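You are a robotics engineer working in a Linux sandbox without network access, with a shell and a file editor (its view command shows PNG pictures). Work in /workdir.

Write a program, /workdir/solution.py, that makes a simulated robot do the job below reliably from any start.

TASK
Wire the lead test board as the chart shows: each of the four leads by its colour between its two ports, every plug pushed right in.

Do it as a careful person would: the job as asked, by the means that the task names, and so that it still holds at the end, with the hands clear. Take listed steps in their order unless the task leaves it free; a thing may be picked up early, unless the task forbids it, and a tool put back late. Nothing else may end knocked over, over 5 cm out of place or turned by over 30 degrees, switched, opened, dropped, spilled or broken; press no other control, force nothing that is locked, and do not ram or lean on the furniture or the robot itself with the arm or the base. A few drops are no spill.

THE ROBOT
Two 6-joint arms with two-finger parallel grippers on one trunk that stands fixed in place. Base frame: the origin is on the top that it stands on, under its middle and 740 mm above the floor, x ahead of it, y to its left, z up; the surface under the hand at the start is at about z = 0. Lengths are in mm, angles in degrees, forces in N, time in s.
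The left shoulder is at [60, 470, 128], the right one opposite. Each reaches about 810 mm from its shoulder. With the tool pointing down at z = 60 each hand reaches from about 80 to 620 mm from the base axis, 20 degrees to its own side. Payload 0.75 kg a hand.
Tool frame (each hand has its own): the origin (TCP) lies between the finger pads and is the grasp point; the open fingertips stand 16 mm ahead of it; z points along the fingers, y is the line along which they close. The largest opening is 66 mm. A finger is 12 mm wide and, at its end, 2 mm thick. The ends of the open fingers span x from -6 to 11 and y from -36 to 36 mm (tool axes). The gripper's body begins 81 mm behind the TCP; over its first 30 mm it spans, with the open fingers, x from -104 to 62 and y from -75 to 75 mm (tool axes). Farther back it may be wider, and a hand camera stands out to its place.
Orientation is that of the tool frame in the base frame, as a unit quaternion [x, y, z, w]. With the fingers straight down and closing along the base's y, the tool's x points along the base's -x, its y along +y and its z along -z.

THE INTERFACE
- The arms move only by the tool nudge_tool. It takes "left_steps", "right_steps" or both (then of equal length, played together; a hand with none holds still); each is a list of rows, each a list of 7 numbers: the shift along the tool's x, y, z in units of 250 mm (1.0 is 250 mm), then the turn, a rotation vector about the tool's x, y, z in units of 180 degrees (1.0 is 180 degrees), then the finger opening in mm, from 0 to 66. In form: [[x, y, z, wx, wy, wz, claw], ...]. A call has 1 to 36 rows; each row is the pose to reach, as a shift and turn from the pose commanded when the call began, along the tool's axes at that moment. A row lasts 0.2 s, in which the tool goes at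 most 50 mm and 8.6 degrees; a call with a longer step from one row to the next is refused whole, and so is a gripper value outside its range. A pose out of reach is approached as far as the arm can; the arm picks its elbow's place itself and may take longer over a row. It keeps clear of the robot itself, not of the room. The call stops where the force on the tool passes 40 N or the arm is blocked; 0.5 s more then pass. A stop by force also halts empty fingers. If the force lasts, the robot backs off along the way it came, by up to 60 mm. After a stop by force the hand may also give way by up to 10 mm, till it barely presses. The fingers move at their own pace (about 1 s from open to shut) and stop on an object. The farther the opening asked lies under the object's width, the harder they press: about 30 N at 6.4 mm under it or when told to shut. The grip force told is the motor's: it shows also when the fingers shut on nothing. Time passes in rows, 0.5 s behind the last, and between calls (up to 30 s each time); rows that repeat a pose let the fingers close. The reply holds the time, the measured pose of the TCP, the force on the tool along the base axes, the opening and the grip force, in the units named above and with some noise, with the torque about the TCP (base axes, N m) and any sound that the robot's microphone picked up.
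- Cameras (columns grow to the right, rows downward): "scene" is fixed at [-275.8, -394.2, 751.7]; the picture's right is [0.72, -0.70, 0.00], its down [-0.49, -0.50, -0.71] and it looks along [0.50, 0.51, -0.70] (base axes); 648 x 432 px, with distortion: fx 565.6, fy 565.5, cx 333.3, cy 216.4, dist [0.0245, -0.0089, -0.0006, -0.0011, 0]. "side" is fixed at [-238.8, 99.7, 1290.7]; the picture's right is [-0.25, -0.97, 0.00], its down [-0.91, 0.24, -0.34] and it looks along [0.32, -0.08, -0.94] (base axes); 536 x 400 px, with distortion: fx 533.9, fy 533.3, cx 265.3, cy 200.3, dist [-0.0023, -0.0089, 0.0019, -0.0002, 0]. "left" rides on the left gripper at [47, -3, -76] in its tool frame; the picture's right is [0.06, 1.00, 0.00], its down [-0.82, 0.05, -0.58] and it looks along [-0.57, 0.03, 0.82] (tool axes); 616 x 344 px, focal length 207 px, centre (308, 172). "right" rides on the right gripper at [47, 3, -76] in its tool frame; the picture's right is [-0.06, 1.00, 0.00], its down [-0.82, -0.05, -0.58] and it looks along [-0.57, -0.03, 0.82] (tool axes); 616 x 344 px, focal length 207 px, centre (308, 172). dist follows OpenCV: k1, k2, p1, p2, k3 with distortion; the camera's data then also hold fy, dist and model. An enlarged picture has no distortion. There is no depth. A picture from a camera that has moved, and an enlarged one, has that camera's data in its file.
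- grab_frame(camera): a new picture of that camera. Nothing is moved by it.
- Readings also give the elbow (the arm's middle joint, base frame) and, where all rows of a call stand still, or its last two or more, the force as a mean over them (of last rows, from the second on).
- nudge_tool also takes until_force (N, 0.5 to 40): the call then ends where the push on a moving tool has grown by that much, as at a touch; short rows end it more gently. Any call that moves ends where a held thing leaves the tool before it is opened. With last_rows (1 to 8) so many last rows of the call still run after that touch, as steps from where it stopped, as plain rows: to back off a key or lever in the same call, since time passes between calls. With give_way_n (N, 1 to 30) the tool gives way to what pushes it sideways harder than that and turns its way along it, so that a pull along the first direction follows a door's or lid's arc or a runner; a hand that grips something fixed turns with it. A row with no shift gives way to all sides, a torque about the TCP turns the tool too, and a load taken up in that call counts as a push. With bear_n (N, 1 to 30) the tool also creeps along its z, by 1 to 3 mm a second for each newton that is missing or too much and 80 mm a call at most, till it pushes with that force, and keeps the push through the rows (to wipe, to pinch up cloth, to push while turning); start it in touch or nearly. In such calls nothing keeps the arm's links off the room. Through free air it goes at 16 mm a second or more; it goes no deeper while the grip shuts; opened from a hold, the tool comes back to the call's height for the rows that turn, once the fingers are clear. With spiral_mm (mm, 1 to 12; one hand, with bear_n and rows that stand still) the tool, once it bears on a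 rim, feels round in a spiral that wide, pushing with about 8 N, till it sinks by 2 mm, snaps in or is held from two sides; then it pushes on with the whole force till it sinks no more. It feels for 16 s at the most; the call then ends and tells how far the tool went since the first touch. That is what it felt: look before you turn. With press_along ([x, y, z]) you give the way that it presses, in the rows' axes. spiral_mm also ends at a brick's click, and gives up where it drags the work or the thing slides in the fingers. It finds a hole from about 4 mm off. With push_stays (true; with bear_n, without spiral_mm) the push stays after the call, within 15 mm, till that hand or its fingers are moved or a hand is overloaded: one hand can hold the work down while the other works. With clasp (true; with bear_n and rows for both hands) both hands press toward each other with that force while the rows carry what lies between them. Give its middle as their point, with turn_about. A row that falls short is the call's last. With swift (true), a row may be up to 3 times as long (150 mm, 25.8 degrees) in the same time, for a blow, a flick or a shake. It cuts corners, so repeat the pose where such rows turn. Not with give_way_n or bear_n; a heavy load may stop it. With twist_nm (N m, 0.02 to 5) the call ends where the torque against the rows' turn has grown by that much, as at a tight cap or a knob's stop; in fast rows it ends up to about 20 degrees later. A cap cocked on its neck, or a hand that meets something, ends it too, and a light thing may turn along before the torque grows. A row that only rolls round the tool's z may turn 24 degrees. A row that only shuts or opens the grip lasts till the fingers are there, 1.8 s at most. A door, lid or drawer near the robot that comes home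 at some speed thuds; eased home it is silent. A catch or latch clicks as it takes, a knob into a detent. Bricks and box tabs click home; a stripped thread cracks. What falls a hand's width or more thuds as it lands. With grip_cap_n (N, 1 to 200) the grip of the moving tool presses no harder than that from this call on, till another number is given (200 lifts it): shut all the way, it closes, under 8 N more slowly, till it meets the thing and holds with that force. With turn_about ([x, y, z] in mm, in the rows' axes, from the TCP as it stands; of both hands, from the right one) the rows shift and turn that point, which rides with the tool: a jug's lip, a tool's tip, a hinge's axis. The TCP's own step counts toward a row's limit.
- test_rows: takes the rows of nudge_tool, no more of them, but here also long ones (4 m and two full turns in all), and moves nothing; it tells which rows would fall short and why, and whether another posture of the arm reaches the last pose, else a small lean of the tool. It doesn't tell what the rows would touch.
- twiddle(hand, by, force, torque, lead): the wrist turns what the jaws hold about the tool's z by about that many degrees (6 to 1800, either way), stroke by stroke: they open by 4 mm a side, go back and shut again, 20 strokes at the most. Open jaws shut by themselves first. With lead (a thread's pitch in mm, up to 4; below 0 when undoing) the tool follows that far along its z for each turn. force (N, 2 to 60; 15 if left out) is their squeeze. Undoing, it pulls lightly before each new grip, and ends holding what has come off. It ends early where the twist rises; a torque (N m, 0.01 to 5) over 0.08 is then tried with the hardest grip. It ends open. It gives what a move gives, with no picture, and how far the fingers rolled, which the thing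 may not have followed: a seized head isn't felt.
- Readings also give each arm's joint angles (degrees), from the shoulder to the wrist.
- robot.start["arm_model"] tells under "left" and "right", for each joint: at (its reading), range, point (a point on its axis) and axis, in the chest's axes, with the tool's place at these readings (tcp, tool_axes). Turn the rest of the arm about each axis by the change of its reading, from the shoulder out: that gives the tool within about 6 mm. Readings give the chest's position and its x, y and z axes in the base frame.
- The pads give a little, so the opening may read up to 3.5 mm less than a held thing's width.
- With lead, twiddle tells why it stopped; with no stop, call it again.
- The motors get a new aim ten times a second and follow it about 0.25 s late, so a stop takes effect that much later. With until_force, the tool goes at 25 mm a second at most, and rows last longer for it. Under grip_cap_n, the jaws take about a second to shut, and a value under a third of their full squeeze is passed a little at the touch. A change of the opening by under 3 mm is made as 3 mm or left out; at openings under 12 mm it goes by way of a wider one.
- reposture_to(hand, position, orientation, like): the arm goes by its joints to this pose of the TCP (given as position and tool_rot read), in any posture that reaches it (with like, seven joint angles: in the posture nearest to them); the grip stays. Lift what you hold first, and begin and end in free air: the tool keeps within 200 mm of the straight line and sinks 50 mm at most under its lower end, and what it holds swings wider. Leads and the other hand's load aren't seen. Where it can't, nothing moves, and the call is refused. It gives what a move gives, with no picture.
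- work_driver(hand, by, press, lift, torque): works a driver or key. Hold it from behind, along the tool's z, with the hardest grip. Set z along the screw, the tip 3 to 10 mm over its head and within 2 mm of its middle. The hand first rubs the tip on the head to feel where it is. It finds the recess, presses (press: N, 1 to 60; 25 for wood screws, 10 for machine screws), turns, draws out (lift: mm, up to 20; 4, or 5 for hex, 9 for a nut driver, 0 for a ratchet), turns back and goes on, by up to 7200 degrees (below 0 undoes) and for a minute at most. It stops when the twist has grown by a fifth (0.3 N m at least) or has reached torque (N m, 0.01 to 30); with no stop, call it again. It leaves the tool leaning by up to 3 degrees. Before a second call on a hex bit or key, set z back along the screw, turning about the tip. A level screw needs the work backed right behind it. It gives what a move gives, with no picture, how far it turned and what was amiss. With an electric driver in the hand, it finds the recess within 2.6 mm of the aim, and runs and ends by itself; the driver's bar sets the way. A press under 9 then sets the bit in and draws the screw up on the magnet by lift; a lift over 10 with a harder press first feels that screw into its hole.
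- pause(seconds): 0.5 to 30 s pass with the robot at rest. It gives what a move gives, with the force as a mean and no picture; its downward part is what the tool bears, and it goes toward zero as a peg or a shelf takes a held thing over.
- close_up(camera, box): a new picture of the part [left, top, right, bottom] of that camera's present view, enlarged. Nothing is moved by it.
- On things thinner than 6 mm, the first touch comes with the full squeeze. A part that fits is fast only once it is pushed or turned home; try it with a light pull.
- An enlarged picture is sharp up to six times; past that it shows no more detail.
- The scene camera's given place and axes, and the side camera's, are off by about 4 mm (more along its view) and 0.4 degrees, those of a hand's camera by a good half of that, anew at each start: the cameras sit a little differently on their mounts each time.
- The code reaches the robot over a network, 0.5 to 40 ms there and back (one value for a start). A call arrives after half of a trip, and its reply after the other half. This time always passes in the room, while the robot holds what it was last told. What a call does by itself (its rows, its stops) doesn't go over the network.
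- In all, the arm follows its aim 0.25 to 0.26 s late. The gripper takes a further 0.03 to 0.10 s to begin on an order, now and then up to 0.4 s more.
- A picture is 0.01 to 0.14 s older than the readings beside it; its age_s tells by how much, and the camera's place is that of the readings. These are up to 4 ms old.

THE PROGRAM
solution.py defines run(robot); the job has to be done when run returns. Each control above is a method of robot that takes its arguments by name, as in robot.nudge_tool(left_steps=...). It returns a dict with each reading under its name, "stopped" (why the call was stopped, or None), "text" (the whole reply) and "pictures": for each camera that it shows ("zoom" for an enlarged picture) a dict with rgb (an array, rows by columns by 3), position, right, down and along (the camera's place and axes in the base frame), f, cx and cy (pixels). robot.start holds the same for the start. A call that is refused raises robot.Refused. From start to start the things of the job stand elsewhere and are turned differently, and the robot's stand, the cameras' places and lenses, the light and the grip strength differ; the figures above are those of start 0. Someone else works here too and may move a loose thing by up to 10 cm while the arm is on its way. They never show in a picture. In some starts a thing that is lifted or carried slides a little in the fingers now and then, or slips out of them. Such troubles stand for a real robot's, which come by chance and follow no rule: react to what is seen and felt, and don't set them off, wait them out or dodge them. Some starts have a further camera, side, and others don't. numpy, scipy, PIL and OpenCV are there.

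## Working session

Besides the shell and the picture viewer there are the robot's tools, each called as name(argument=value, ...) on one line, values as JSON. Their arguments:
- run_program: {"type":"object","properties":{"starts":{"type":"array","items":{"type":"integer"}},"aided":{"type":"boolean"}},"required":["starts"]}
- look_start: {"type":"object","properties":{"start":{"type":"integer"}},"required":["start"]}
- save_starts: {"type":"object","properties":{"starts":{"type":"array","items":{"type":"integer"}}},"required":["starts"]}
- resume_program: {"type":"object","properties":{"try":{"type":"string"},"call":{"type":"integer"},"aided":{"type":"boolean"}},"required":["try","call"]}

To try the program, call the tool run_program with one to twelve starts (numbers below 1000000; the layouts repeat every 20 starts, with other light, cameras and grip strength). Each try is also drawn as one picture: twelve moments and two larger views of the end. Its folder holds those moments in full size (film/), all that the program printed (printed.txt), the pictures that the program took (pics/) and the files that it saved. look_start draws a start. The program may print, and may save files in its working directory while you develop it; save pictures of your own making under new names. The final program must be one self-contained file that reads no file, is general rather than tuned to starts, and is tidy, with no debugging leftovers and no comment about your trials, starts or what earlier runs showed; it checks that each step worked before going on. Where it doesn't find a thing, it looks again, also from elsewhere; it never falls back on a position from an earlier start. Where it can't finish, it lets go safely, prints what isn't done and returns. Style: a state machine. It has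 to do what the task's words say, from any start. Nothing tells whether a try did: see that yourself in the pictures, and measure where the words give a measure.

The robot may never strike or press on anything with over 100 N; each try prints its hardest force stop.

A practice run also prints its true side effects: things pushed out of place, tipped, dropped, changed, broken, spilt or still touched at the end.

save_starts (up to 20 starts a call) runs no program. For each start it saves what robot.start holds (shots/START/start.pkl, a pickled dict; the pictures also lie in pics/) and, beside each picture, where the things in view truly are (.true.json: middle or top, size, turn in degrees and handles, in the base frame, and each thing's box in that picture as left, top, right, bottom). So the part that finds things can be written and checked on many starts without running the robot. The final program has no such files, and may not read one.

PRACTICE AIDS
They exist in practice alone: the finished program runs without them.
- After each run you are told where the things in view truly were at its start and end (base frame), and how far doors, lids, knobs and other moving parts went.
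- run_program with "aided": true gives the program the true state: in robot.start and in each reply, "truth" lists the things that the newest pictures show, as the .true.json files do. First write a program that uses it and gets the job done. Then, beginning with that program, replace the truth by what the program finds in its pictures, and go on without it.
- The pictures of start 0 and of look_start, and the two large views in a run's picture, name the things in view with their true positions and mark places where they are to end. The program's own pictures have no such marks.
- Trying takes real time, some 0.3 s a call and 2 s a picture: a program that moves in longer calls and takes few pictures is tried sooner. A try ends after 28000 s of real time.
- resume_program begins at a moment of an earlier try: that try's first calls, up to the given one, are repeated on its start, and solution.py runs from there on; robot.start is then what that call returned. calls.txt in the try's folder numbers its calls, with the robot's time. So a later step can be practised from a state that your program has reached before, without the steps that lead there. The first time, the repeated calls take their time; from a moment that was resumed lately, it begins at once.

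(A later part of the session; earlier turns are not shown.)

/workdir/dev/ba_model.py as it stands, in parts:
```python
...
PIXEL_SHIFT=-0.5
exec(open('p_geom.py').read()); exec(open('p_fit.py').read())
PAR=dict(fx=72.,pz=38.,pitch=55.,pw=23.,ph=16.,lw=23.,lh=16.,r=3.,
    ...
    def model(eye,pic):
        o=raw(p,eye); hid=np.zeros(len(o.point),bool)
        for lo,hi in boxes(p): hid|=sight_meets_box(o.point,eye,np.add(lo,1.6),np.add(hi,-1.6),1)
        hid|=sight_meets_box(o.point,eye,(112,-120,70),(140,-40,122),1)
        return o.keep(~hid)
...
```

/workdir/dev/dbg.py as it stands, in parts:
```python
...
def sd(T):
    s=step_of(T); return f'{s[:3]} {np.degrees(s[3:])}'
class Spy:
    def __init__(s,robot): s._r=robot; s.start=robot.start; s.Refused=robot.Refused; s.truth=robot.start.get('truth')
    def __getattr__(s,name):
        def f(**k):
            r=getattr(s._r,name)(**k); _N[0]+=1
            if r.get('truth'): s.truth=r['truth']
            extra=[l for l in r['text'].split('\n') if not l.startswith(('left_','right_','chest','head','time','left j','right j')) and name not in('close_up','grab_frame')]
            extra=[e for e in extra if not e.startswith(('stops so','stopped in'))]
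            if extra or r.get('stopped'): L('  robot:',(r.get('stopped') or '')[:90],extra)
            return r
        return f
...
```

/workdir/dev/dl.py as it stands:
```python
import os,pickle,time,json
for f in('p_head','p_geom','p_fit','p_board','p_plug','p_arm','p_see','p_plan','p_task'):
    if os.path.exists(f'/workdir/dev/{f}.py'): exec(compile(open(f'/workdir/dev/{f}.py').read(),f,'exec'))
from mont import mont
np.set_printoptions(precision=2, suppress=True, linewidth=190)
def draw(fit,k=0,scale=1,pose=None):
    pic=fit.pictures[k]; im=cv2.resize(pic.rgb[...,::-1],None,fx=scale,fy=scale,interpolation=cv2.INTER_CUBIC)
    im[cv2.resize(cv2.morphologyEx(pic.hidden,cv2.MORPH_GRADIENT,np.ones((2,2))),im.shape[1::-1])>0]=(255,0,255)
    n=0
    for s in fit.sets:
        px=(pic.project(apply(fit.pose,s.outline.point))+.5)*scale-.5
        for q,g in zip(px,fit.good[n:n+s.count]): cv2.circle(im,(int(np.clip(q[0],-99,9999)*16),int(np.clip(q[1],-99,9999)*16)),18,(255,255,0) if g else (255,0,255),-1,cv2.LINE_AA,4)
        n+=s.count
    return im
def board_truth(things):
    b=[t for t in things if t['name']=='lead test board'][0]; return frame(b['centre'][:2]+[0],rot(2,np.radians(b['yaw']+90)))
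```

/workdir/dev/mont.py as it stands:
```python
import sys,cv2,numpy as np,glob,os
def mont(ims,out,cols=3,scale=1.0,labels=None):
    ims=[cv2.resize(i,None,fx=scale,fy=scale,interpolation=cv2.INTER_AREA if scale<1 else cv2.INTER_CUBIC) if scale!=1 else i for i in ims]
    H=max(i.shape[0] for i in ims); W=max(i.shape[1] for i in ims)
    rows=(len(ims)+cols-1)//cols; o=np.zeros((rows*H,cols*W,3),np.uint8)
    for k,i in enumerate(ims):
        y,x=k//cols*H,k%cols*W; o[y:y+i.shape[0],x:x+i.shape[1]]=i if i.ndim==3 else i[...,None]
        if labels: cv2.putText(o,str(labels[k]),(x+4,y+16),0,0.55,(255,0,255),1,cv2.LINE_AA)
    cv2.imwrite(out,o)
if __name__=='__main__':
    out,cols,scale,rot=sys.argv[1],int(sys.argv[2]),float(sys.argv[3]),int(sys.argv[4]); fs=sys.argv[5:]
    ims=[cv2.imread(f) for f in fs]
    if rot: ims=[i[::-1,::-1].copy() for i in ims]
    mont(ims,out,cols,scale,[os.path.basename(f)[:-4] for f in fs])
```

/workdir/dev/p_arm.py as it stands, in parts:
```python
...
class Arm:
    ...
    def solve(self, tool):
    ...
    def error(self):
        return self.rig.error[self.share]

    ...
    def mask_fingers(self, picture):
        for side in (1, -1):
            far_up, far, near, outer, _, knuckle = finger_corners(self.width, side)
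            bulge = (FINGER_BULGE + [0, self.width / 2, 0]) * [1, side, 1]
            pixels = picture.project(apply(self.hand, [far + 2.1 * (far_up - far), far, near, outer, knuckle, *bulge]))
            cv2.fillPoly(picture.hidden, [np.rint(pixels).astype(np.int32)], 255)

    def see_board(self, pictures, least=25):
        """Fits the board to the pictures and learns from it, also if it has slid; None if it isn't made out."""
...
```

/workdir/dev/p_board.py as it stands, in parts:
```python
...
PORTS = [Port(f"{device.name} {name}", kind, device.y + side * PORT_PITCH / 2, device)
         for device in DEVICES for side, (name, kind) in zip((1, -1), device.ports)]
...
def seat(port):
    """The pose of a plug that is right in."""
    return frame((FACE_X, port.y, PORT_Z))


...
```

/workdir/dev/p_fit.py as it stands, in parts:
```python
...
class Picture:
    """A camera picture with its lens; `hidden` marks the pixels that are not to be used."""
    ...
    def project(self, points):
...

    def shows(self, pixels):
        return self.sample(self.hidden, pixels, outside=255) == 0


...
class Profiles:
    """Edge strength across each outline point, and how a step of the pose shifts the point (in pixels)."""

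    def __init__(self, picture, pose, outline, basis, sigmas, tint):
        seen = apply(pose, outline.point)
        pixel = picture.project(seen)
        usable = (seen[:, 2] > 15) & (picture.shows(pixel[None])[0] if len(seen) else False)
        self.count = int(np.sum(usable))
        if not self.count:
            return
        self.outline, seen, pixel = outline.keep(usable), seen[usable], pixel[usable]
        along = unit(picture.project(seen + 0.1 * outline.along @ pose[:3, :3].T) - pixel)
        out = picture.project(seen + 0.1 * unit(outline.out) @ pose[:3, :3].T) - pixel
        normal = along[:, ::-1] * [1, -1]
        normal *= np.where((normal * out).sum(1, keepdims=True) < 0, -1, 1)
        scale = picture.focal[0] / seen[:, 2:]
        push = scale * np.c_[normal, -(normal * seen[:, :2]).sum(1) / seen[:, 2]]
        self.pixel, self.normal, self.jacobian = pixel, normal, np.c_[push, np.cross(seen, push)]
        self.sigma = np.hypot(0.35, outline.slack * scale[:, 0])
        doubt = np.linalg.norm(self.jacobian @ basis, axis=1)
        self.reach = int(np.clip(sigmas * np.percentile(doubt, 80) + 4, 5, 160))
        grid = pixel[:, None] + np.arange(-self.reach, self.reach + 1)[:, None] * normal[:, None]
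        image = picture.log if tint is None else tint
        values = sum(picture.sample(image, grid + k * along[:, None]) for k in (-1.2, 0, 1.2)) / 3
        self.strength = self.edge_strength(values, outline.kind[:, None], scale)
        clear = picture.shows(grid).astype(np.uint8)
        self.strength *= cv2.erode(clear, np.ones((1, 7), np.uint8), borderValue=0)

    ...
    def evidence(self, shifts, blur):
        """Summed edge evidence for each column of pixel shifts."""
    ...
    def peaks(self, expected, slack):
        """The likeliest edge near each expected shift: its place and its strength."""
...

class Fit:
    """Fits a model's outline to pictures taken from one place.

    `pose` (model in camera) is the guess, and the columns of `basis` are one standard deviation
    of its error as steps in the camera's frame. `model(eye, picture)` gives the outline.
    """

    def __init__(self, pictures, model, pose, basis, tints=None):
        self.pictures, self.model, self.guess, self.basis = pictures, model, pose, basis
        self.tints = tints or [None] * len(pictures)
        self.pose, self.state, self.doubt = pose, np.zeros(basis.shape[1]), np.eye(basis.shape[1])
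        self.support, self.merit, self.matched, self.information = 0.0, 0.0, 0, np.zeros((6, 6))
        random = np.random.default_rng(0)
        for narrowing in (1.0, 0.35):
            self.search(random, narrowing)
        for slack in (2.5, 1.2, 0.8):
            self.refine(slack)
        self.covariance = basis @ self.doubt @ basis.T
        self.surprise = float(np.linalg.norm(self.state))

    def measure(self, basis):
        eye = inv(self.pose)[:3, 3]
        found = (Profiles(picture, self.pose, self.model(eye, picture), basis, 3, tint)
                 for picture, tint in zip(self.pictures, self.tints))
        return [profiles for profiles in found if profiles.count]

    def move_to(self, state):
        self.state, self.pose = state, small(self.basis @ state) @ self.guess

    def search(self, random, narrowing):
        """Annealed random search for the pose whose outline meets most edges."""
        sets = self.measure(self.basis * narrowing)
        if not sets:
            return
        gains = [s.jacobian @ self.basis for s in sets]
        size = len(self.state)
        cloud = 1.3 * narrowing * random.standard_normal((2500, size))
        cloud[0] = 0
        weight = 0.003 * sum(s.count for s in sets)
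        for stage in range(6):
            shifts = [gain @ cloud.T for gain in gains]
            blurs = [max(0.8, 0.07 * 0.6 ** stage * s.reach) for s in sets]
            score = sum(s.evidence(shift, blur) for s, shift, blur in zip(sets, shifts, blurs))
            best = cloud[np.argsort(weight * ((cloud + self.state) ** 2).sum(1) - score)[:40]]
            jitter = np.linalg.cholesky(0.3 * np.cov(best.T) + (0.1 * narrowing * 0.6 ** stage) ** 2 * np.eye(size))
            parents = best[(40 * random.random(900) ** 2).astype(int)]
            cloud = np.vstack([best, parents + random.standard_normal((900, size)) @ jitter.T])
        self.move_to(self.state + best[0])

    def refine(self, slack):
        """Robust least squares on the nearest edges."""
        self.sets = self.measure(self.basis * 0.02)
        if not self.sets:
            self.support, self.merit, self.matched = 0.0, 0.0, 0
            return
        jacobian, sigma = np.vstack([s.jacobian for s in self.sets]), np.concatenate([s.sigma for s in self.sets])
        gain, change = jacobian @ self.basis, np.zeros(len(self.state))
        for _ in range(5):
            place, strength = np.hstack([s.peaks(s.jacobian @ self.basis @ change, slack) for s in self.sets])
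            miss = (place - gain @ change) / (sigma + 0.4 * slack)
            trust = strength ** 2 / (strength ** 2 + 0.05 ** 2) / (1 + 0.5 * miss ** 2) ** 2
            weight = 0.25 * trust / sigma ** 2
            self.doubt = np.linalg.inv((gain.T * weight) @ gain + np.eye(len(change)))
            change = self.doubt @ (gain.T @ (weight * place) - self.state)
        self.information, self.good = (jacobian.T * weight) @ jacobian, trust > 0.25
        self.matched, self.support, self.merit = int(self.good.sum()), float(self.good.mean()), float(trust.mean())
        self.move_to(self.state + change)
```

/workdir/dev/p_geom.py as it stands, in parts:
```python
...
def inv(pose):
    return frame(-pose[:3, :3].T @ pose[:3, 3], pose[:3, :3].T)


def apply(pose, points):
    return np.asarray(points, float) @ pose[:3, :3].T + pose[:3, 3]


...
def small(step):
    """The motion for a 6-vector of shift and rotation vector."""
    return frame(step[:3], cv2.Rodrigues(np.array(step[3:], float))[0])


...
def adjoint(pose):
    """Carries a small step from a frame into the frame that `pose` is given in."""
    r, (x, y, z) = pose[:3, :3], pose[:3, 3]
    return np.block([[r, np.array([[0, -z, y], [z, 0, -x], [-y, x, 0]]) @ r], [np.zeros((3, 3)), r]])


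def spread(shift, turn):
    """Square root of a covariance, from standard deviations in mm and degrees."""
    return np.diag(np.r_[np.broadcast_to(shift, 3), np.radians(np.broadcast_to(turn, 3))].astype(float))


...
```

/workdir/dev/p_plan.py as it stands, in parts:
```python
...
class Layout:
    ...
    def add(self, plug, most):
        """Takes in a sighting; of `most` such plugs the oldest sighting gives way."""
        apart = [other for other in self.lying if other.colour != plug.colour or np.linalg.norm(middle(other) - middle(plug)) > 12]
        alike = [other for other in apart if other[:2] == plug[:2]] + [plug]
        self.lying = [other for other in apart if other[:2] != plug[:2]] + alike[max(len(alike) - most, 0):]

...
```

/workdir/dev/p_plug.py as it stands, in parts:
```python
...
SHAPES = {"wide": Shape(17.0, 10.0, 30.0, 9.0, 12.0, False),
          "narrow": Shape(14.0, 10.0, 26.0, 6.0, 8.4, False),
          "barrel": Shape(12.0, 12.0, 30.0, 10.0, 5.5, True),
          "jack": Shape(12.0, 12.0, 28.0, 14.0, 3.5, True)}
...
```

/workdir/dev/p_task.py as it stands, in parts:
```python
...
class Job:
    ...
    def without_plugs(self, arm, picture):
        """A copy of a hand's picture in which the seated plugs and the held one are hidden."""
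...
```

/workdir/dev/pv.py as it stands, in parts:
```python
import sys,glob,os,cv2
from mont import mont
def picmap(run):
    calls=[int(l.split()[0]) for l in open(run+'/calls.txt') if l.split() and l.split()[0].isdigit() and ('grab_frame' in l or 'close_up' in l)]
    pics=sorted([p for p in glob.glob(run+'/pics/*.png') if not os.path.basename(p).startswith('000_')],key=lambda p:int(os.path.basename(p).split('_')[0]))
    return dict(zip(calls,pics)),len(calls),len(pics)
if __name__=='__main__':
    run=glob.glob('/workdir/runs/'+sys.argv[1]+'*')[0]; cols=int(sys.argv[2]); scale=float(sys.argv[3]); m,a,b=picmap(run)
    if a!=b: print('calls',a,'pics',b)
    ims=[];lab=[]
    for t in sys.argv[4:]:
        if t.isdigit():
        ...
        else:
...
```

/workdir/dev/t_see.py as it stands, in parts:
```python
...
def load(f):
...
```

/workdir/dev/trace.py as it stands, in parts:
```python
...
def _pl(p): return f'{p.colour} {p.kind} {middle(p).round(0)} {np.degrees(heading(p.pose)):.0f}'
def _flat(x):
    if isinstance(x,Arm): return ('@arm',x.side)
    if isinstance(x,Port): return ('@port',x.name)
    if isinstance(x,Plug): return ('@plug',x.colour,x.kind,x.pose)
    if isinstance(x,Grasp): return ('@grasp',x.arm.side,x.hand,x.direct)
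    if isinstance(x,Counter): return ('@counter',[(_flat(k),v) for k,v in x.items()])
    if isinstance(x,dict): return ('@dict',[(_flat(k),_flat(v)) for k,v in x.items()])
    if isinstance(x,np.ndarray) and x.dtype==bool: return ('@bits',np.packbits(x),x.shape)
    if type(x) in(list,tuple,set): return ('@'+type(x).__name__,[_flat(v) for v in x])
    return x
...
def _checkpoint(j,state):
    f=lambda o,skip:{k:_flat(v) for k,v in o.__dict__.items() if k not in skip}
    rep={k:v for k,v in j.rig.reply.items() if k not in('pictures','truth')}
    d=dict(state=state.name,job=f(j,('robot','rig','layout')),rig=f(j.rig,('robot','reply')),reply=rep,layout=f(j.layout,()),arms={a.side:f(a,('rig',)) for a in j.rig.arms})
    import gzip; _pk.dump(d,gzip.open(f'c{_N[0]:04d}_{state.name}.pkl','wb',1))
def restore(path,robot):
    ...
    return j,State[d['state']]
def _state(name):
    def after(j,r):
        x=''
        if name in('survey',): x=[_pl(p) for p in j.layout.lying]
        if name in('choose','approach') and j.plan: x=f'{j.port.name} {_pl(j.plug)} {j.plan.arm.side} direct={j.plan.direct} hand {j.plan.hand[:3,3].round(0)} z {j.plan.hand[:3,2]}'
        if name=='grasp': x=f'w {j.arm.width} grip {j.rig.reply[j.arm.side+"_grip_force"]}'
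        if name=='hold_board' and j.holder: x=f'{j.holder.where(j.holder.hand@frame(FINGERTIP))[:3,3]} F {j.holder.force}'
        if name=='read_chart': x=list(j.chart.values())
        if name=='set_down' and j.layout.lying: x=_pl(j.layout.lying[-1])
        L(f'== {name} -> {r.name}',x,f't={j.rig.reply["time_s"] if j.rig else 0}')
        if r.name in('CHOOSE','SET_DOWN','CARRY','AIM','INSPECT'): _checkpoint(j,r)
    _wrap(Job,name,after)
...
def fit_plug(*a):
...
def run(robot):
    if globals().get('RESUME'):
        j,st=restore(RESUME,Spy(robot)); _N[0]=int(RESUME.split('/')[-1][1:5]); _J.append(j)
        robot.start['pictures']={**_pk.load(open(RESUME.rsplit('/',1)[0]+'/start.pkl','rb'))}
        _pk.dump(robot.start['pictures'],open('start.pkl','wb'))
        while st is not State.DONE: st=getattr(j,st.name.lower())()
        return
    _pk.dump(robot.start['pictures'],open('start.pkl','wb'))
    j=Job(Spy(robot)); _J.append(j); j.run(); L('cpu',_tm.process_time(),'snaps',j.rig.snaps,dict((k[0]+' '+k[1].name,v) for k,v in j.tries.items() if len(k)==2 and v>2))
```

View /workdir/v/a.png

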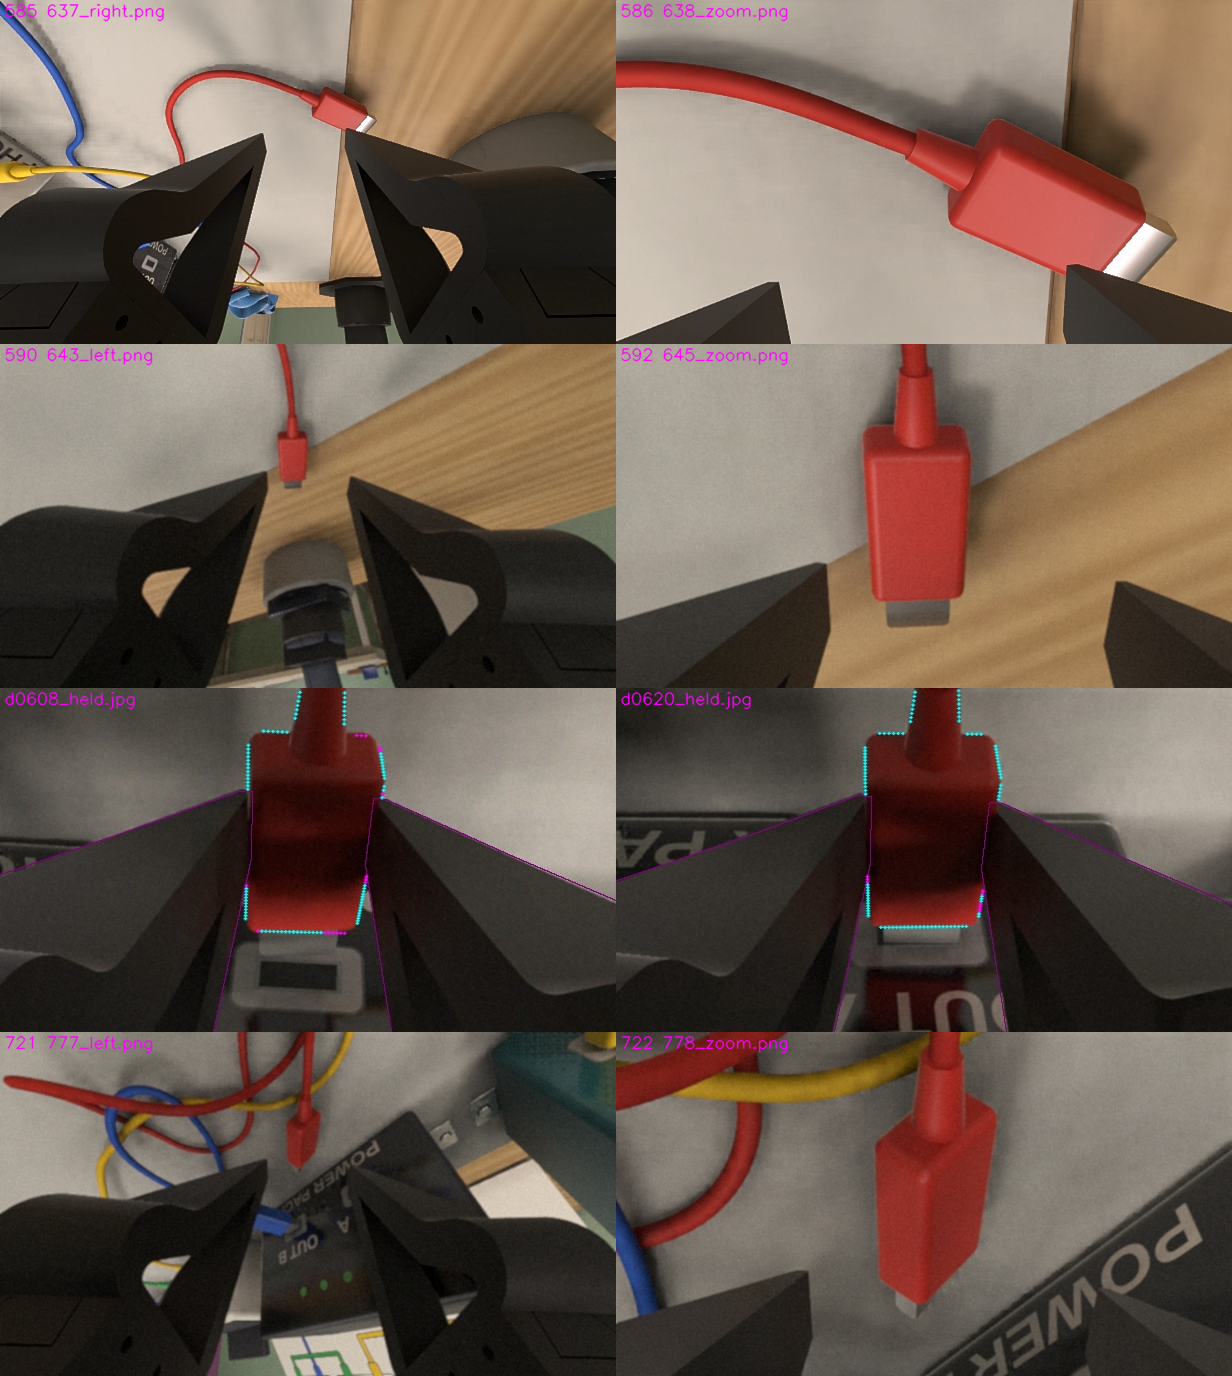

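```bash
cd /workdir/dev; python pv.py 016 2 1 185 235 300 475 182 100 d0112 112; cat ../start0/pics/000_scene.json | head -c 600; python - <<'E'
import json,glob
f=sorted(glob.glob('/workdir/shots/0/pics/*.true.json'))[0]
for t in json.load(open(f)):
    if 'plug' in t['name'] or 'lead' in t['name']: print(t)
E
```

```text
{"position": [-275.8, -394.2, 751.7], "right": [0.7171, -0.697, 0.0], "down": [-0.489, -0.5031, -0.7126], "along": [0.4967, 0.511, -0.7016], "f": 565.6, "cx": 333.3, "cy": 216.4, "fy": 565.5, "dist": [0.0245, -0.0089, -0.0006, -0.0011, 0], "model": "radial", "age_s": 0.045}Traceback (most recent call last):
  File "<stdin>", line 4, in <module>
TypeError: string indices must be integers, not 'str'
```

View /workdir/v/a.png

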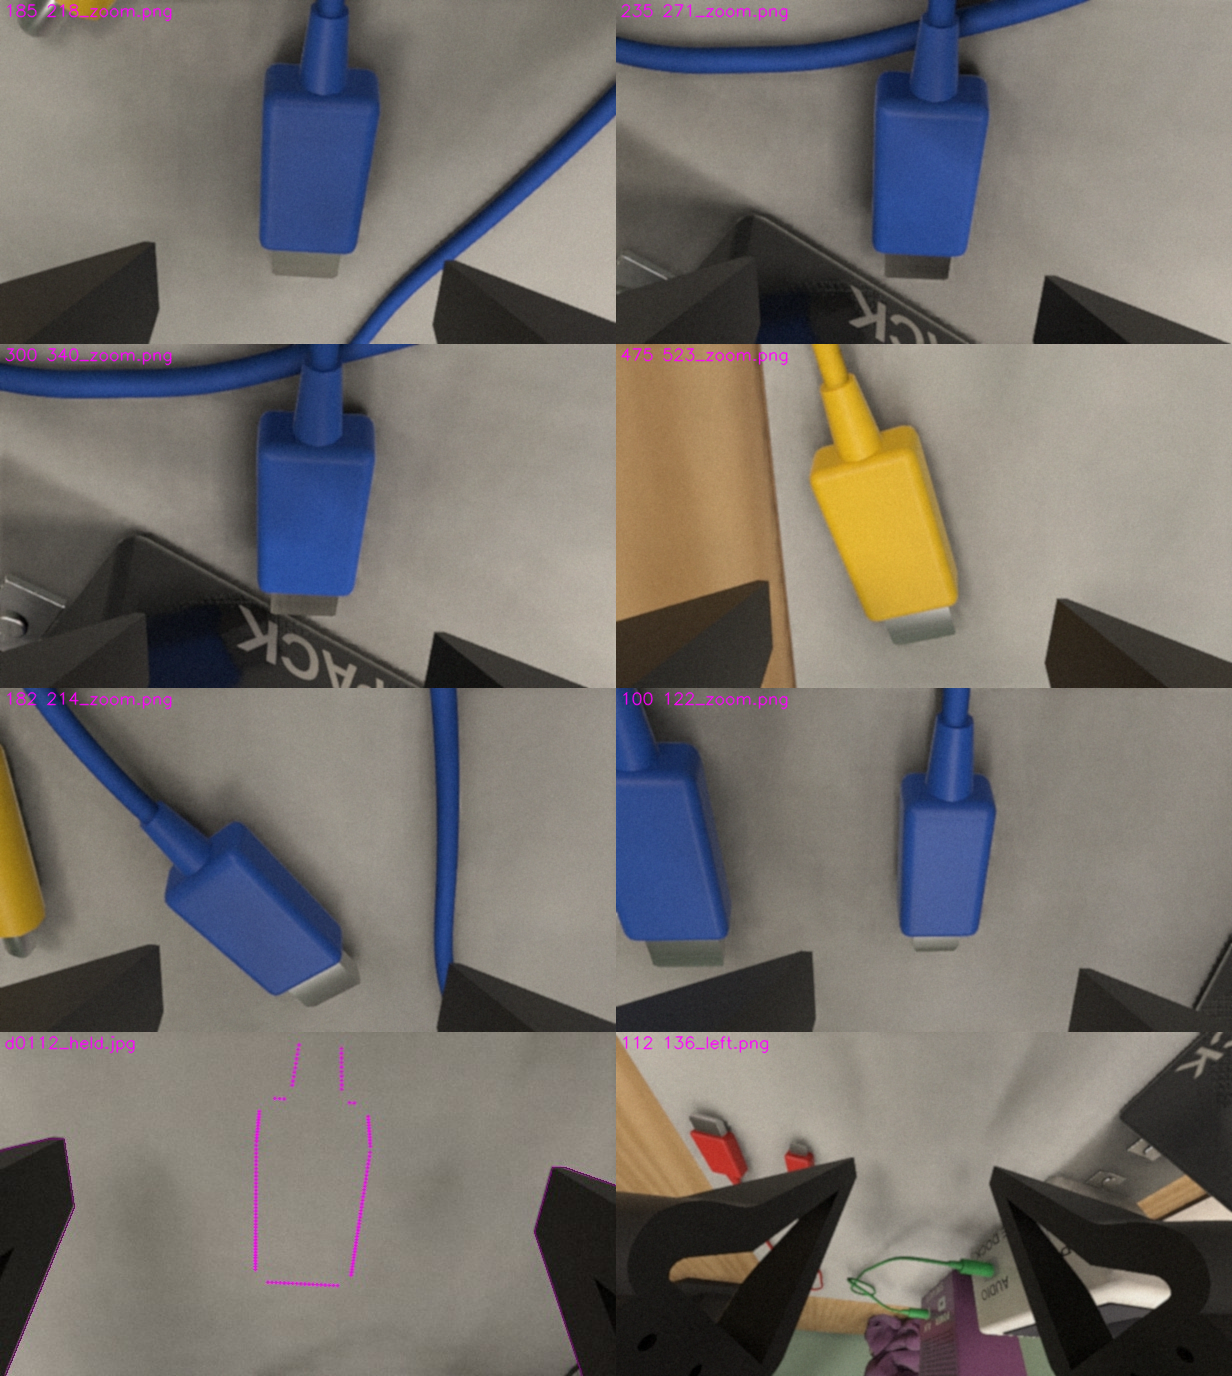

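```bash
cd /workdir/runs/016_start19; awk -F'[][]' '($2>=201 && $2<=226)||($2>=278 && $2<=291)||($2>=407 && $2<=432)||($2>=497 && $2<=520)||($2>=566 && $2<=571)' log.txt | grep -E "push|robot" | cut -c1-120; cd ..; grep -h -o -E "grip(_force)?[ :=']+[0-9.]+" */log.txt */printed.txt 2>/dev/null | sort | uniq -c | sort -k3 -n | tail -30; ls; grep -l -i "grip" */*.txt
```

```text
[202]     push 6 [ 2.33 -0.77  0.86] [-15.3  12.1  -0.5]
[203]     push 9 [ 2.32 -0.77  0.76] [-13.   -1.1   6.5]
[204]     push 12 [5.91 0.06 0.15] [-8.4 -6.5  0.2]
[205]   robot:  ['heard: snap']
[205]     push 15 [10.49  0.22  0.29] [-19.4   9.6  -3.4]
[206]     push 0 [10.5   0.25  0.21] [  0.2   6.2 -10. ]
[206] == push -> RELEASE  t=309.9
[218]     push 6 [13.67  0.39  4.49] [  3.5 -10.8  -1.3]
[219]     push 12 [17.29  1.43  4.66] [-11.    8.2   3.3]
[220]     push 16 [30.64  8.36  8.55] [-5.2  4.4  2.9]
[221]     push 20 [32.61 10.23  7.01] [-6.3  1.6  4.8]
[222]     push 24 [39.6  14.57  7.86] [-12.    9.1   0.2]
[223]     push 27 [39.31 15.94  6.34] [-14.6   5.8   0.1]
[224]     push 0 [14.32  3.64  1.36] [ 2.1  1.3 -0.7]
[224] == push_home -> RELEASE  t=336.3
[225]   robot:  ['heard: pop']
[283]     push 6 [12.54  0.2   3.89] [  2.4 -11.8  -0.2]
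[284]     push 12 [27.08  5.08  8.28] [-5.4  8.1  0.9]
[285]     push 16 [27.38  7.71  5.35] [-4.  -1.   4.8]
[286]     push 20 [31.16 10.73  6.31] [-5.3  5.8  0. ]
[287]     push 24 [39.62 13.15  8.45] [-11.5   8.4  -0.3]
[288]     push 27 [39.72 16.68  5.01] [-12.9   5.2   0.3]
[289]     push 0 [11.07  1.65  0.39] [ 5.2 -7.6 -1.9]
[289] == push_home -> RELEASE  t=415.7
[290]   robot:  ['heard: pop']
[408]     push 6 [ 4.24 -0.07  0.7 ] [-7.1 -0.9  3. ]
[409]     push 9 [ 5.75 -0.16  0.88] [ -3.9 -15.5   0.4]
[410]     push 12 [7.06 0.06 0.77] [-21.9  20.7  -0.9]
[411]   robot:  ['heard: snap']
[411]     push 15 [10.98  0.2   0.63] [-25.   19.2  -3.9]
[412]     push 0 [10.94  0.34  0.41] [-6.2 17.  -3.5]
[412] == push -> RELEASE  t=561.2
[424]     push 6 [14.39  1.89  6.84] [ 0.5 -7.1 -1.2]
[425]     push 12 [26.94  5.63  9.25] [-7.2 15.1 -0.3]
[426]     push 16 [40.5  17.41  2.59] [-8.4 12.9 -0.1]
[427]     push 20 [40.62 13.72  7.21] [-12.3   6.8   1.3]
[428]     push 24 [40.41 16.23  3.69] [-16.    5.2  -3.1]
[429]     push 27 [40.52 12.7   7.12] [-24.1  14.2  -0.7]
[430]     push 0 [12.48  3.61 -1.9 ] [ 5.  -9.9 -1.6]
[430] == push_home -> RELEASE  t=590.1
[498]     push 6 [ 2.94 -0.36  0.57] [-10.7   5.   -2.1]
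[499]     push 9 [ 4.02 -0.18  0.61] [-14.4   6.6  -2.9]
[500]     push 12 [ 5.35 -0.12  0.56] [-19.9   6.9  -1. ]
[501]   robot:  ['heard: snap']
[501]     push 15 [ 9.34 -0.07  0.74] [-15.8   4.1  -5.8]
[502]     push 0 [ 9.61 -0.    0.69] [ 6.3 -0.4 -7.1]
[502] == push -> RELEASE  t=688.6
[512]     push 6 [ 8.1  -0.84 -0.12] [-2.  -6.7 -1.4]
[513]     push 12 [ 8.84 -1.15  1.48] [-22.    5.9  -2.3]
[514]     push 16 [ 8.95 -1.58  1.07] [-22.    2.8   5.6]
[515]     push 20 [ 9.72 -1.12  1.08] [-34.8  11.    0.9]
[516]     push 24 [10.02 -0.63  0.87] [-32.    4.3   6.1]
[517]     push 27 [10.35 -0.48  0.96] [-34.    4.9   4. ]
[518]     push 0 [10.21  0.15  0.86] [ 9.  -7.6 -3.4]
[518] == push_home -> RELEASE  t=707.7
[567]     push 6 [ 1.94 -0.04 -0.14] [-13.7   4.5  -1.2]
[568]     push 9 [ 2.64 -0.38 -0.25] [-17.1   4.8  -1.6]
[569]     push 12 [ 3.83 -0.05 -0.3 ] [-19.6   4.8  -3.5]
[570]   robot:  ['heard: snap']
[570]     push 15 [ 7.65  0.14 -0.38] [-20.3   5.4  -2.9]
[571]     push 0 [ 7.55  0.24 -0.38] [ 9.3 -3.9 -9.3]
[571] == push -> RELEASE  t=792.0
      2 grip_force: 0.0
      1 grip 10.40
      1 grip 10.50
      9 grip 10.60
      1 grip 10.70
      2 grip 10.80
      1 grip 13.20
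      1 grip 13.60
      5 grip 16.00
      1 grip 17.20
      2 grip 23.6
      1 grip 23.7
      2 grip 23.8
      2 grip 23.9
      2 grip 24.0
      2 grip 24.1
      1 grip 24.2
      3 grip 24.4
      1 grip 24.8
002_start4
003_start14
004_start19
005_start10
005_start13
005_start5
006_start16
007_start4
008_start4
009_start19
010_start19
011_start19
012_start19
013_start19
014_start0
014_start19
015_start19
016_start19
002_start4/printed.txt
008_start4/log.txt
009_start19/log.txt
010_start19/log.txt
012_start19/log.txt
013_start19/log.txt
014_start0/log.txt
014_start19/log.txt
015_start19/log.txt
016_start19/log.txt
```

```bash
cd /workdir/runs/016_start19; stat -c '%y %n' /workdir/solution.py start.pkl d0046* d0178* d0417* d0625* d0981* log.txt film.png | cut -c12-19,36-; cd ../014_start0; stat -c '%y %n' log.txt film.png ../014_start19/log.txt ../014_start19/film.png ../013_start19/film.png| cut -c12-19,36-; ls ../016_start19/c0* | xargs -n1 basename | tr '\n' ' '
```

```text
10:58:00 /workdir/solution.py
10:58:19 start.pkl
10:59:55 d0046_held.jpg
11:04:45 d0178_port.jpg
11:11:22 d0417_port.jpg
11:21:00 d0625_port.jpg
11:32:34 d0981_port.jpg
11:34:19 log.txt
00:00:00 film.png
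10:39:21 log.txt
00:00:00 film.png
10:39:02 ../014_start19/log.txt
00:00:00 ../014_start19/film.png
00:00:00 ../013_start19/film.png
c0029_CHOOSE.pkl c0036_CARRY.pkl c0043_AIM.pkl c0058_CHOOSE.pkl c0068_CARRY.pkl c0075_AIM.pkl c0093_CHOOSE.pkl c0097_CHOOSE.pkl c0106_SET_DOWN.pkl c0115_CHOOSE.pkl c0127_CHOOSE.pkl c0137_SET_DOWN.pkl c0143_CHOOSE.pkl c0152_CARRY.pkl c0162_AIM.pkl c0178_CHOOSE.pkl c0182_CHOOSE.pkl c0189_CARRY.pkl c0192_AIM.pkl c0232_CHOOSE.pkl c0241_CARRY.pkl c0244_AIM.pkl c0297_CHOOSE.pkl c0305_CARRY.pkl c0308_AIM.pkl c0354_CHOOSE.pkl c0358_CHOOSE.pkl c0361_CHOOSE.pkl c0364_CHOOSE.pkl c0367_CHOOSE.pkl c0370_CHOOSE.pkl c0373_CHOOSE.pkl c0376_CHOOSE.pkl c0379_CHOOSE.pkl c0382_CHOOSE.pkl c0385_CHOOSE.pkl c0393_CARRY.pkl c0400_AIM.pkl c0469_CHOOSE.pkl c0481_CARRY.pkl c0488_AIM.pkl c0523_CHOOSE.pkl c0529_CHOOSE.pkl c0538_SET_DOWN.pkl c0544_CHOOSE.pkl c0554_CARRY.pkl c0561_AIM.pkl c0576_CHOOSE.pkl c0582_CHOOSE.pkl c0586_CHOOSE.pkl c0597_CARRY.pkl c0605_AIM.pkl c0691_CHOOSE.pkl c0719_CHOOSE.pkl c0785_CHOOSE.pkl c0849_CHOOSE.pkl c0913_CHOOSE.pkl c0977_CHOOSE.pkl c0977_INSPECT.pkl 
```

```bash
cd /workdir/dev; python - <<'E'
s=open('p_fit.py').read()
a=s.index('class Fit:')
s=s[:a]+'''class Fit:
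    """Fits a model's outline, given by `model(eye, picture)`, to pictures.

    `pose` is the guess, and the columns of `basis` are one standard deviation of its error. Both
    are given in the camera's frame, or in the frame that `cameras` are given in. With `tints` the
    edges are those of a coloured thing, which blur may let look larger all round.
    """

    def __init__(self, pictures, model, pose, basis, tints=None, cameras=None):
        self.views = list(zip(pictures, tints or itertools.repeat(None), cameras or itertools.repeat(np.eye(4))))
        self.model, self.guess, self.basis, self.swell = model, pose, basis, 1.5 if tints else 0.0
        self.pose, self.state = pose, np.zeros(basis.shape[1])
        self.support, self.merit, self.matched, self.information = 0.0, 0.0, 0, np.zeros((6, 6))
        random = np.random.default_rng(0)
        for narrowing in (1.0, 0.35):
            self.search(random, narrowing)
        for slack in (2.5, 1.2, 0.8):
            self.refine(slack)
        self.surprise = float(np.linalg.norm(self.state))

    def measure(self, basis):
        sets = []
        for picture, tint, camera in self.views:
            pose, into = inv(camera) @ self.pose, adjoint(inv(camera))
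            profiles = Profiles(picture, pose, self.model(inv(pose)[:3, 3], picture), into @ basis, tint)
            if profiles.count:
                profiles.jacobian = profiles.jacobian @ into
                sets.append(profiles)
        return sets

    def move_to(self, state):
        self.state, self.pose = state, small(self.basis @ state) @ self.guess

    def search(self, random, narrowing):
        """Annealed random search for the pose whose outline meets most edges."""
        sets = self.measure(self.basis * narrowing)
        if not sets:
            return
        gains = [s.jacobian @ self.basis for s in sets]
        size = len(self.state)
        cloud = 1.3 * narrowing * random.standard_normal((2500, size))
        cloud[0] = 0
        weight = 0.003 * sum(s.count for s in sets)
        for stage in range(6):
            shifts = [gain @ cloud.T for gain in gains]
            blurs = [max(0.8, 0.07 * 0.6 ** stage * s.reach) for s in sets]
            score = sum(s.evidence(shift, blur) for s, shift, blur in zip(sets, shifts, blurs))
            best = cloud[np.argsort(weight * ((cloud + self.state) ** 2).sum(1) - score)[:40]]
            floor = (0.1 * narrowing * 0.6 ** stage) ** 2 * np.eye(size)
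            jitter = np.linalg.cholesky(0.3 * np.cov(best.T) + floor)
            parents = best[(40 * random.random(900) ** 2).astype(int)]
            cloud = np.vstack([best, parents + random.standard_normal((900, size)) @ jitter.T])
        self.move_to(self.state + best[0])

    def refine(self, slack):
        """Robust least squares on the nearest edges; the last unknown is the swell in pixels."""
        self.sets = self.measure(self.basis * 0.02)
        if not self.sets:
            self.support, self.merit, self.matched = 0.0, 0.0, 0
            return
        jacobian, sigma = np.vstack([s.jacobian for s in self.sets]), np.concatenate([s.sigma for s in self.sets])
        gain = np.c_[jacobian @ self.basis, np.full(len(sigma), self.swell)]
        change, ends = np.zeros(gain.shape[1]), np.cumsum([s.count for s in self.sets])[:-1]
        for _ in range(5):
            expected = gain @ change
            place, strength = np.hstack([s.peaks(part, slack) for s, part in zip(self.sets, np.split(expected, ends))])
            miss = (place - expected) / (sigma + 0.4 * slack)
            trust = strength ** 2 / (strength ** 2 + 0.05 ** 2) / (1 + 0.5 * miss ** 2) ** 2
            weight = 0.25 * trust / sigma ** 2
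            normal = (gain.T * weight) @ gain + np.eye(len(change))
            change = np.linalg.solve(normal, gain.T @ (weight * place) - np.r_[self.state, 0])
        self.information, self.good = (jacobian.T * weight) @ jacobian, trust > 0.25
        self.matched, self.support, self.merit = int(self.good.sum()), float(self.good.mean()), float(trust.mean())
        self.grown = change[-1] * self.swell
        self.move_to(self.state + change[:-1])


'''
s=s.replace("def __init__(self, picture, pose, outline, basis, sigmas, tint):","def __init__(self, picture, pose, outline, basis, tint):").replace("sigmas * np.percentile","3 * np.percentile")
open('p_fit.py','w').write(s)
s=open('dbg.py').read().replace('fit.pictures[k]','fit.views[k][0]').replace("pic.project(apply(fit.pose,s.outline.point))","pic.project(apply(inv(fit.views[k][2])@fit.pose,s.outline.point))")
open('dbg.py','w').write(s)
E
cat > off.py <<'E'
# offline access to a run: job state from checkpoints, pictures by call number
exec(open('/workdir/dev/dl.py').read())
import glob,gzip,pickle as _pk
from pv import picmap
_t=open('/workdir/dev/trace.py').read(); exec(_t[_t.index('def _flat'):_t.index('def _state(name)')])
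_t=open('/workdir/dev/dbg.py').read(); exec(_t[_t.index('def sd'):_t.index('class Spy')]); exec(_t[_t.index('def draw'):_t.index('def show')])
class Run:
    def __init__(s,name):
        s.dir=glob.glob('/workdir/runs/'+name+'*')[0]; s.map=picmap(s.dir)[0]
    def data(s,call):
        f=s.map[call]; d=json.load(open(f[:-4]+'.json')); d['rgb']=cv2.imread(f)[...,::-1].copy(); return d
    def job(s,call):
        f=[c for c in sorted(glob.glob(s.dir+'/c0*.pkl')) if int(os.path.basename(c)[1:5])<=call][-1]
        class R: start={'pictures':pickle.load(open(s.dir+'/start.pkl','rb'))}; Refused=ValueError
        return restore(f,R)[0]
    def pic(s,j,side,wide,width,*others):
        """sets the arm at the wide picture's place; gives the pictures"""
        arm=j.rig.arms[side=='right']; ps=[Picture(s.data(c)) for c in (wide,*others)]
        arm.joints=arm.solve(ps[0].pose@inv(arm.mount)); arm.width=width
        for p in ps: arm.mask_fingers(p)
        return arm,ps
E
cat > t_seat.py <<'E'
exec(open('off.py').read())
r=Run('016'); P={p.name:p for p in PORTS}; ims=[]
for call,side,name in [(58,'right','SPEAKER AUX'),(93,'right','PHONE DOCK AUDIO'),(178,'right','SPEAKER POWER'),(211,'left','POWER PACK OUT B'),(277,'left','POWER PACK OUT B'),(327,'left','POWER PACK OUT B'),(345,'left','POWER PACK OUT B'),(417,'left','PHONE DOCK POWER'),(435,'left','PHONE DOCK POWER'),(453,'left','PHONE DOCK POWER'),(469,'left','PHONE DOCK POWER'),(507,'left','METER OUT'),(523,'left','METER OUT'),(576,'left','METER IN'),(984,'left','METER OUT'),(1009,'left','METER OUT'),(1022,'left','METER OUT')]:
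    j=r.job(call-2); port=P[name]; j.layout.seated.add(port); j.held=None
    arm,ps=r.pic(j,side,call-1,66,call); arm.see_board([j.without_plugs(arm,p) for p in ps])
    shape,pose=SHAPES[port.kind],inv(arm.camera())@seat(port); out=[]
    for doubt in (((3,.5,.3),1.5),((6,1,1),(3,10,8))):
        f=fit_plug(ps[1],j.chart[port],shape,pose,adjoint(pose)@spread(*doubt)); out.append(f'{sd(inv(pose)@f.pose)} m{f.merit:.2f} g{f.grown:.1f}')
    print(call,side,j.chart[port],port.kind,*out,sep=' | ')
E
python t_seat.py
```

```text
58 | right | green | jack | [ 0.79 -0.08 -0.  ] [0.   0.62 0.03] m0.95 g0.0 | [ 0.84 -0.1  -0.08] [ 0.    0.96 -0.07] m0.95 g0.0
93 | right | green | jack | [ 0.54 -0.11  0.  ] [0.   0.65 0.49] m0.91 g-0.1 | [ 0.57 -0.12 -0.05] [0.   0.93 0.42] m0.91 g-0.1
178 | right | blue | narrow | [ 1.07 -0.16 -0.01] [-0.03 -0.22 -0.14] m0.92 g-0.0 | [ 1.33 -0.13 -0.19] [-0.21 -0.49 -0.21] m0.92 g-0.0
211 | left | blue | wide | [0.12 0.24 0.3 ] [ 0.11  4.32 -0.01] m0.77 g0.5 | [-0.5   0.3   0.56] [-0.79  5.7  -0.26] m0.82 g0.6
277 | left | blue | wide | [0.08 0.18 0.16] [ 0.19  3.25 -0.05] m0.78 g0.6 | [-0.27  0.23  0.29] [-0.25  4.08 -0.2 ] m0.82 g0.7
327 | left | blue | wide | [0.55 0.24 0.15] [ 0.24  3.2  -0.  ] m0.79 g0.6 | [0.2  0.28 0.27] [-0.25  4.05 -0.17] m0.82 g0.7
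345 | left | blue | wide | [-6.37 -1.57  0.21] [0.59 2.2  8.18] m0.58 g-0.5 | [-12.31   1.18   0.22] [-0.13 -4.23 14.76] m0.05 g0.0
417 | left | yellow | barrel | [ 0.34 -0.18  0.09] [0.01 2.44 0.26] m0.89 g0.6 | [-0.11 -0.1   0.3 ] [ 0.    3.5  -0.19] m0.90 g0.7
435 | left | yellow | barrel | [-2.7  -0.46  0.05] [-0.    1.35  2.5 ] m0.89 g0.6 | [-2.95 -0.39  0.21] [0.   1.59 2.43] m0.89 g0.5
453 | left | yellow | barrel | [-1.56  0.13  0.01] [-0.   -1.38 -1.2 ] m0.89 g0.6 | [-1.49  0.13  0.03] [-0.   -1.87 -1.07] m0.89 g0.6
469 | left | yellow | barrel | [-1.37  0.12  0.01] [-0.   -1.14 -1.07] m0.89 g0.6 | [-1.38  0.13  0.06] [-0.   -1.51 -0.99] m0.89 g0.6
507 | left | yellow | wide | [-0.49  0.08  0.17] [ 0.61  3.22 -0.27] m0.86 g0.6 | [-0.83  0.11  0.3 ] [ 0.24  4.03 -0.45] m0.88 g0.6
523 | left | yellow | wide | [-0.41  0.09  0.03] [ 0.12  1.67 -0.37] m0.86 g0.6 | [-0.59  0.1   0.08] [-0.26  2.16 -0.49] m0.86 g0.6
576 | left | red | narrow | [-0.05  0.11  0.01] [-0.46  0.78  0.09] m0.83 g-0.1 | [-0.05  0.12 -0.05] [-0.43  1.16  0.15] m0.83 g-0.1
984 | left | yellow | wide | [ 0.12 -0.07  0.05] [ 0.15  1.51 -0.16] m0.87 g0.7 | [-0.13 -0.04  0.17] [-0.22  2.02 -0.27] m0.88 g0.7
1009 | left | yellow | wide | [-1.47  0.05  0.04] [ 0.07 -1.3   2.46] m0.88 g0.7 | [-1.2   0.05 -0.07] [ 0.56 -1.91  2.7 ] m0.88 g0.7
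1022 | left | yellow | wide | [-1.18  0.37  0.03] [-0.26 -1.82  0.92] m0.86 g0.7 | [-0.86  0.36 -0.11] [ 0.15 -2.5   1.14] m0.86 g0.7
```

```bash
cd /workdir; python - <<'E'
import json,glob
f=sorted(glob.glob('/workdir/shots/0/pics/*.true.json'))[0]
d=json.load(open(f)); print(d.keys())
for t in d['things'][:3]+[t for t in d['things'] if 'board' in t['name']]: print(t)
E
grep -h "stopped" runs/*/log.txt runs/*/printed.txt | cut -c1-330 | sort | uniq | head -8
```

```text
dict_keys(['time_s', 'things'])
{'name': 'red lead', 'centre': [155.0, -214.0, 10.0], 'corners': [[126.0, -95.0, 13.0], [147.0, -321.0, 10.0], [178.0, -321.0, 10.0], [170.0, -88.0, 13.0]], 'top_z': 13.0}
{'name': 'red wide plug', 'centre': [124.0, -73.0, 13.0], 'size': [17.0, 10.0, 49.0], 'yaw': 4.0, 'tilt': 90, 'foot_top_z': [8.0, 18.0]}
{'name': 'red narrow plug', 'centre': [168.0, -69.0, 13.0], 'size': [14.0, 10.0, 42.0], 'yaw': 3.0, 'tilt': 90, 'foot_top_z': [8.0, 18.0]}
{'name': 'lead test board', 'centre': [250.0, 6.0, 69.0], 'size': [740.0, 310.0, 138.0], 'yaw': -86.0, 'tilt': 0, 'foot_top_z': [0.0, 138.0], 'box': [0, 0, 493, 152]}
['stopped', 'text', 'time_s', 'left_position', 'left_tool_rot', 'left_force', 'left_ft_torque', 'left_gripper_width', 'left_grip_force', 'left_joint angles', 'left_elbow', 'right_position', 'right_tool_rot', 'right_force', 'right_ft_torque', 'right_gripper_width', 'right_grip_force', 'right_joint angles', 'right_elbow', "right j
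[1016]   robot: stopped in row 6 (left hand): the held thing left the tool; the commanded pose is now the  []
[133]   robot: stopped in row 1 (left hand): the force on the tool passed its limit at 48 N (the readings are from after the stop); the commanded pose is now the measured one ['stops so far: 1, the hardest at 48 N', 'stopped in row 1 (left hand): the force on the tool passed its limit at 48 N (the readings are from after the sto
[239]   robot: stopped (right hand): the force on the tool passed its limit at 40 N (the readings are fro ['stopped (right hand): the force on the tool passed its limit at 40 N (the readings are from after the stop); the commanded pose is now the measured one']
[44]   robot: stopped in row 2 (left hand): it sank and bears again, or is held from two sides; the commanded pose is now the measured one ['the left tool went since the first touch: [9.1, 0.9, -0.3]', 'heard: snap', 'stopped in row 2 (left hand): it sank and bears again, or is held from two sides; the commanded pose is now the 
[47]   robot: stopped in row 2 (left hand): it sank and bears again, or is held from two sides; the commanded pose is now the measured one ['the left tool went since the first touch: [11.2, 0.4, 1.2]', 'heard: snap', 'stopped in row 2 (left hand): it sank and bears again, or is held from two sides; the commanded pose is now the 
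[47] spiral stopped in row 2 (left hand): it sank and bears again, or is held from two sides; the commanded pose is now the measured one 16.80
[80]   robot: stopped in row 2 (right hand): it sank and bears again, or is held from two sides; the commanded pose is now the measured one ['the right tool went since the first touch: [7.1, 0.1, -2.2]', 'stopped in row 2 (right hand): it sank and bears again, or is held from two sides; the commanded pose is now the measured one
```

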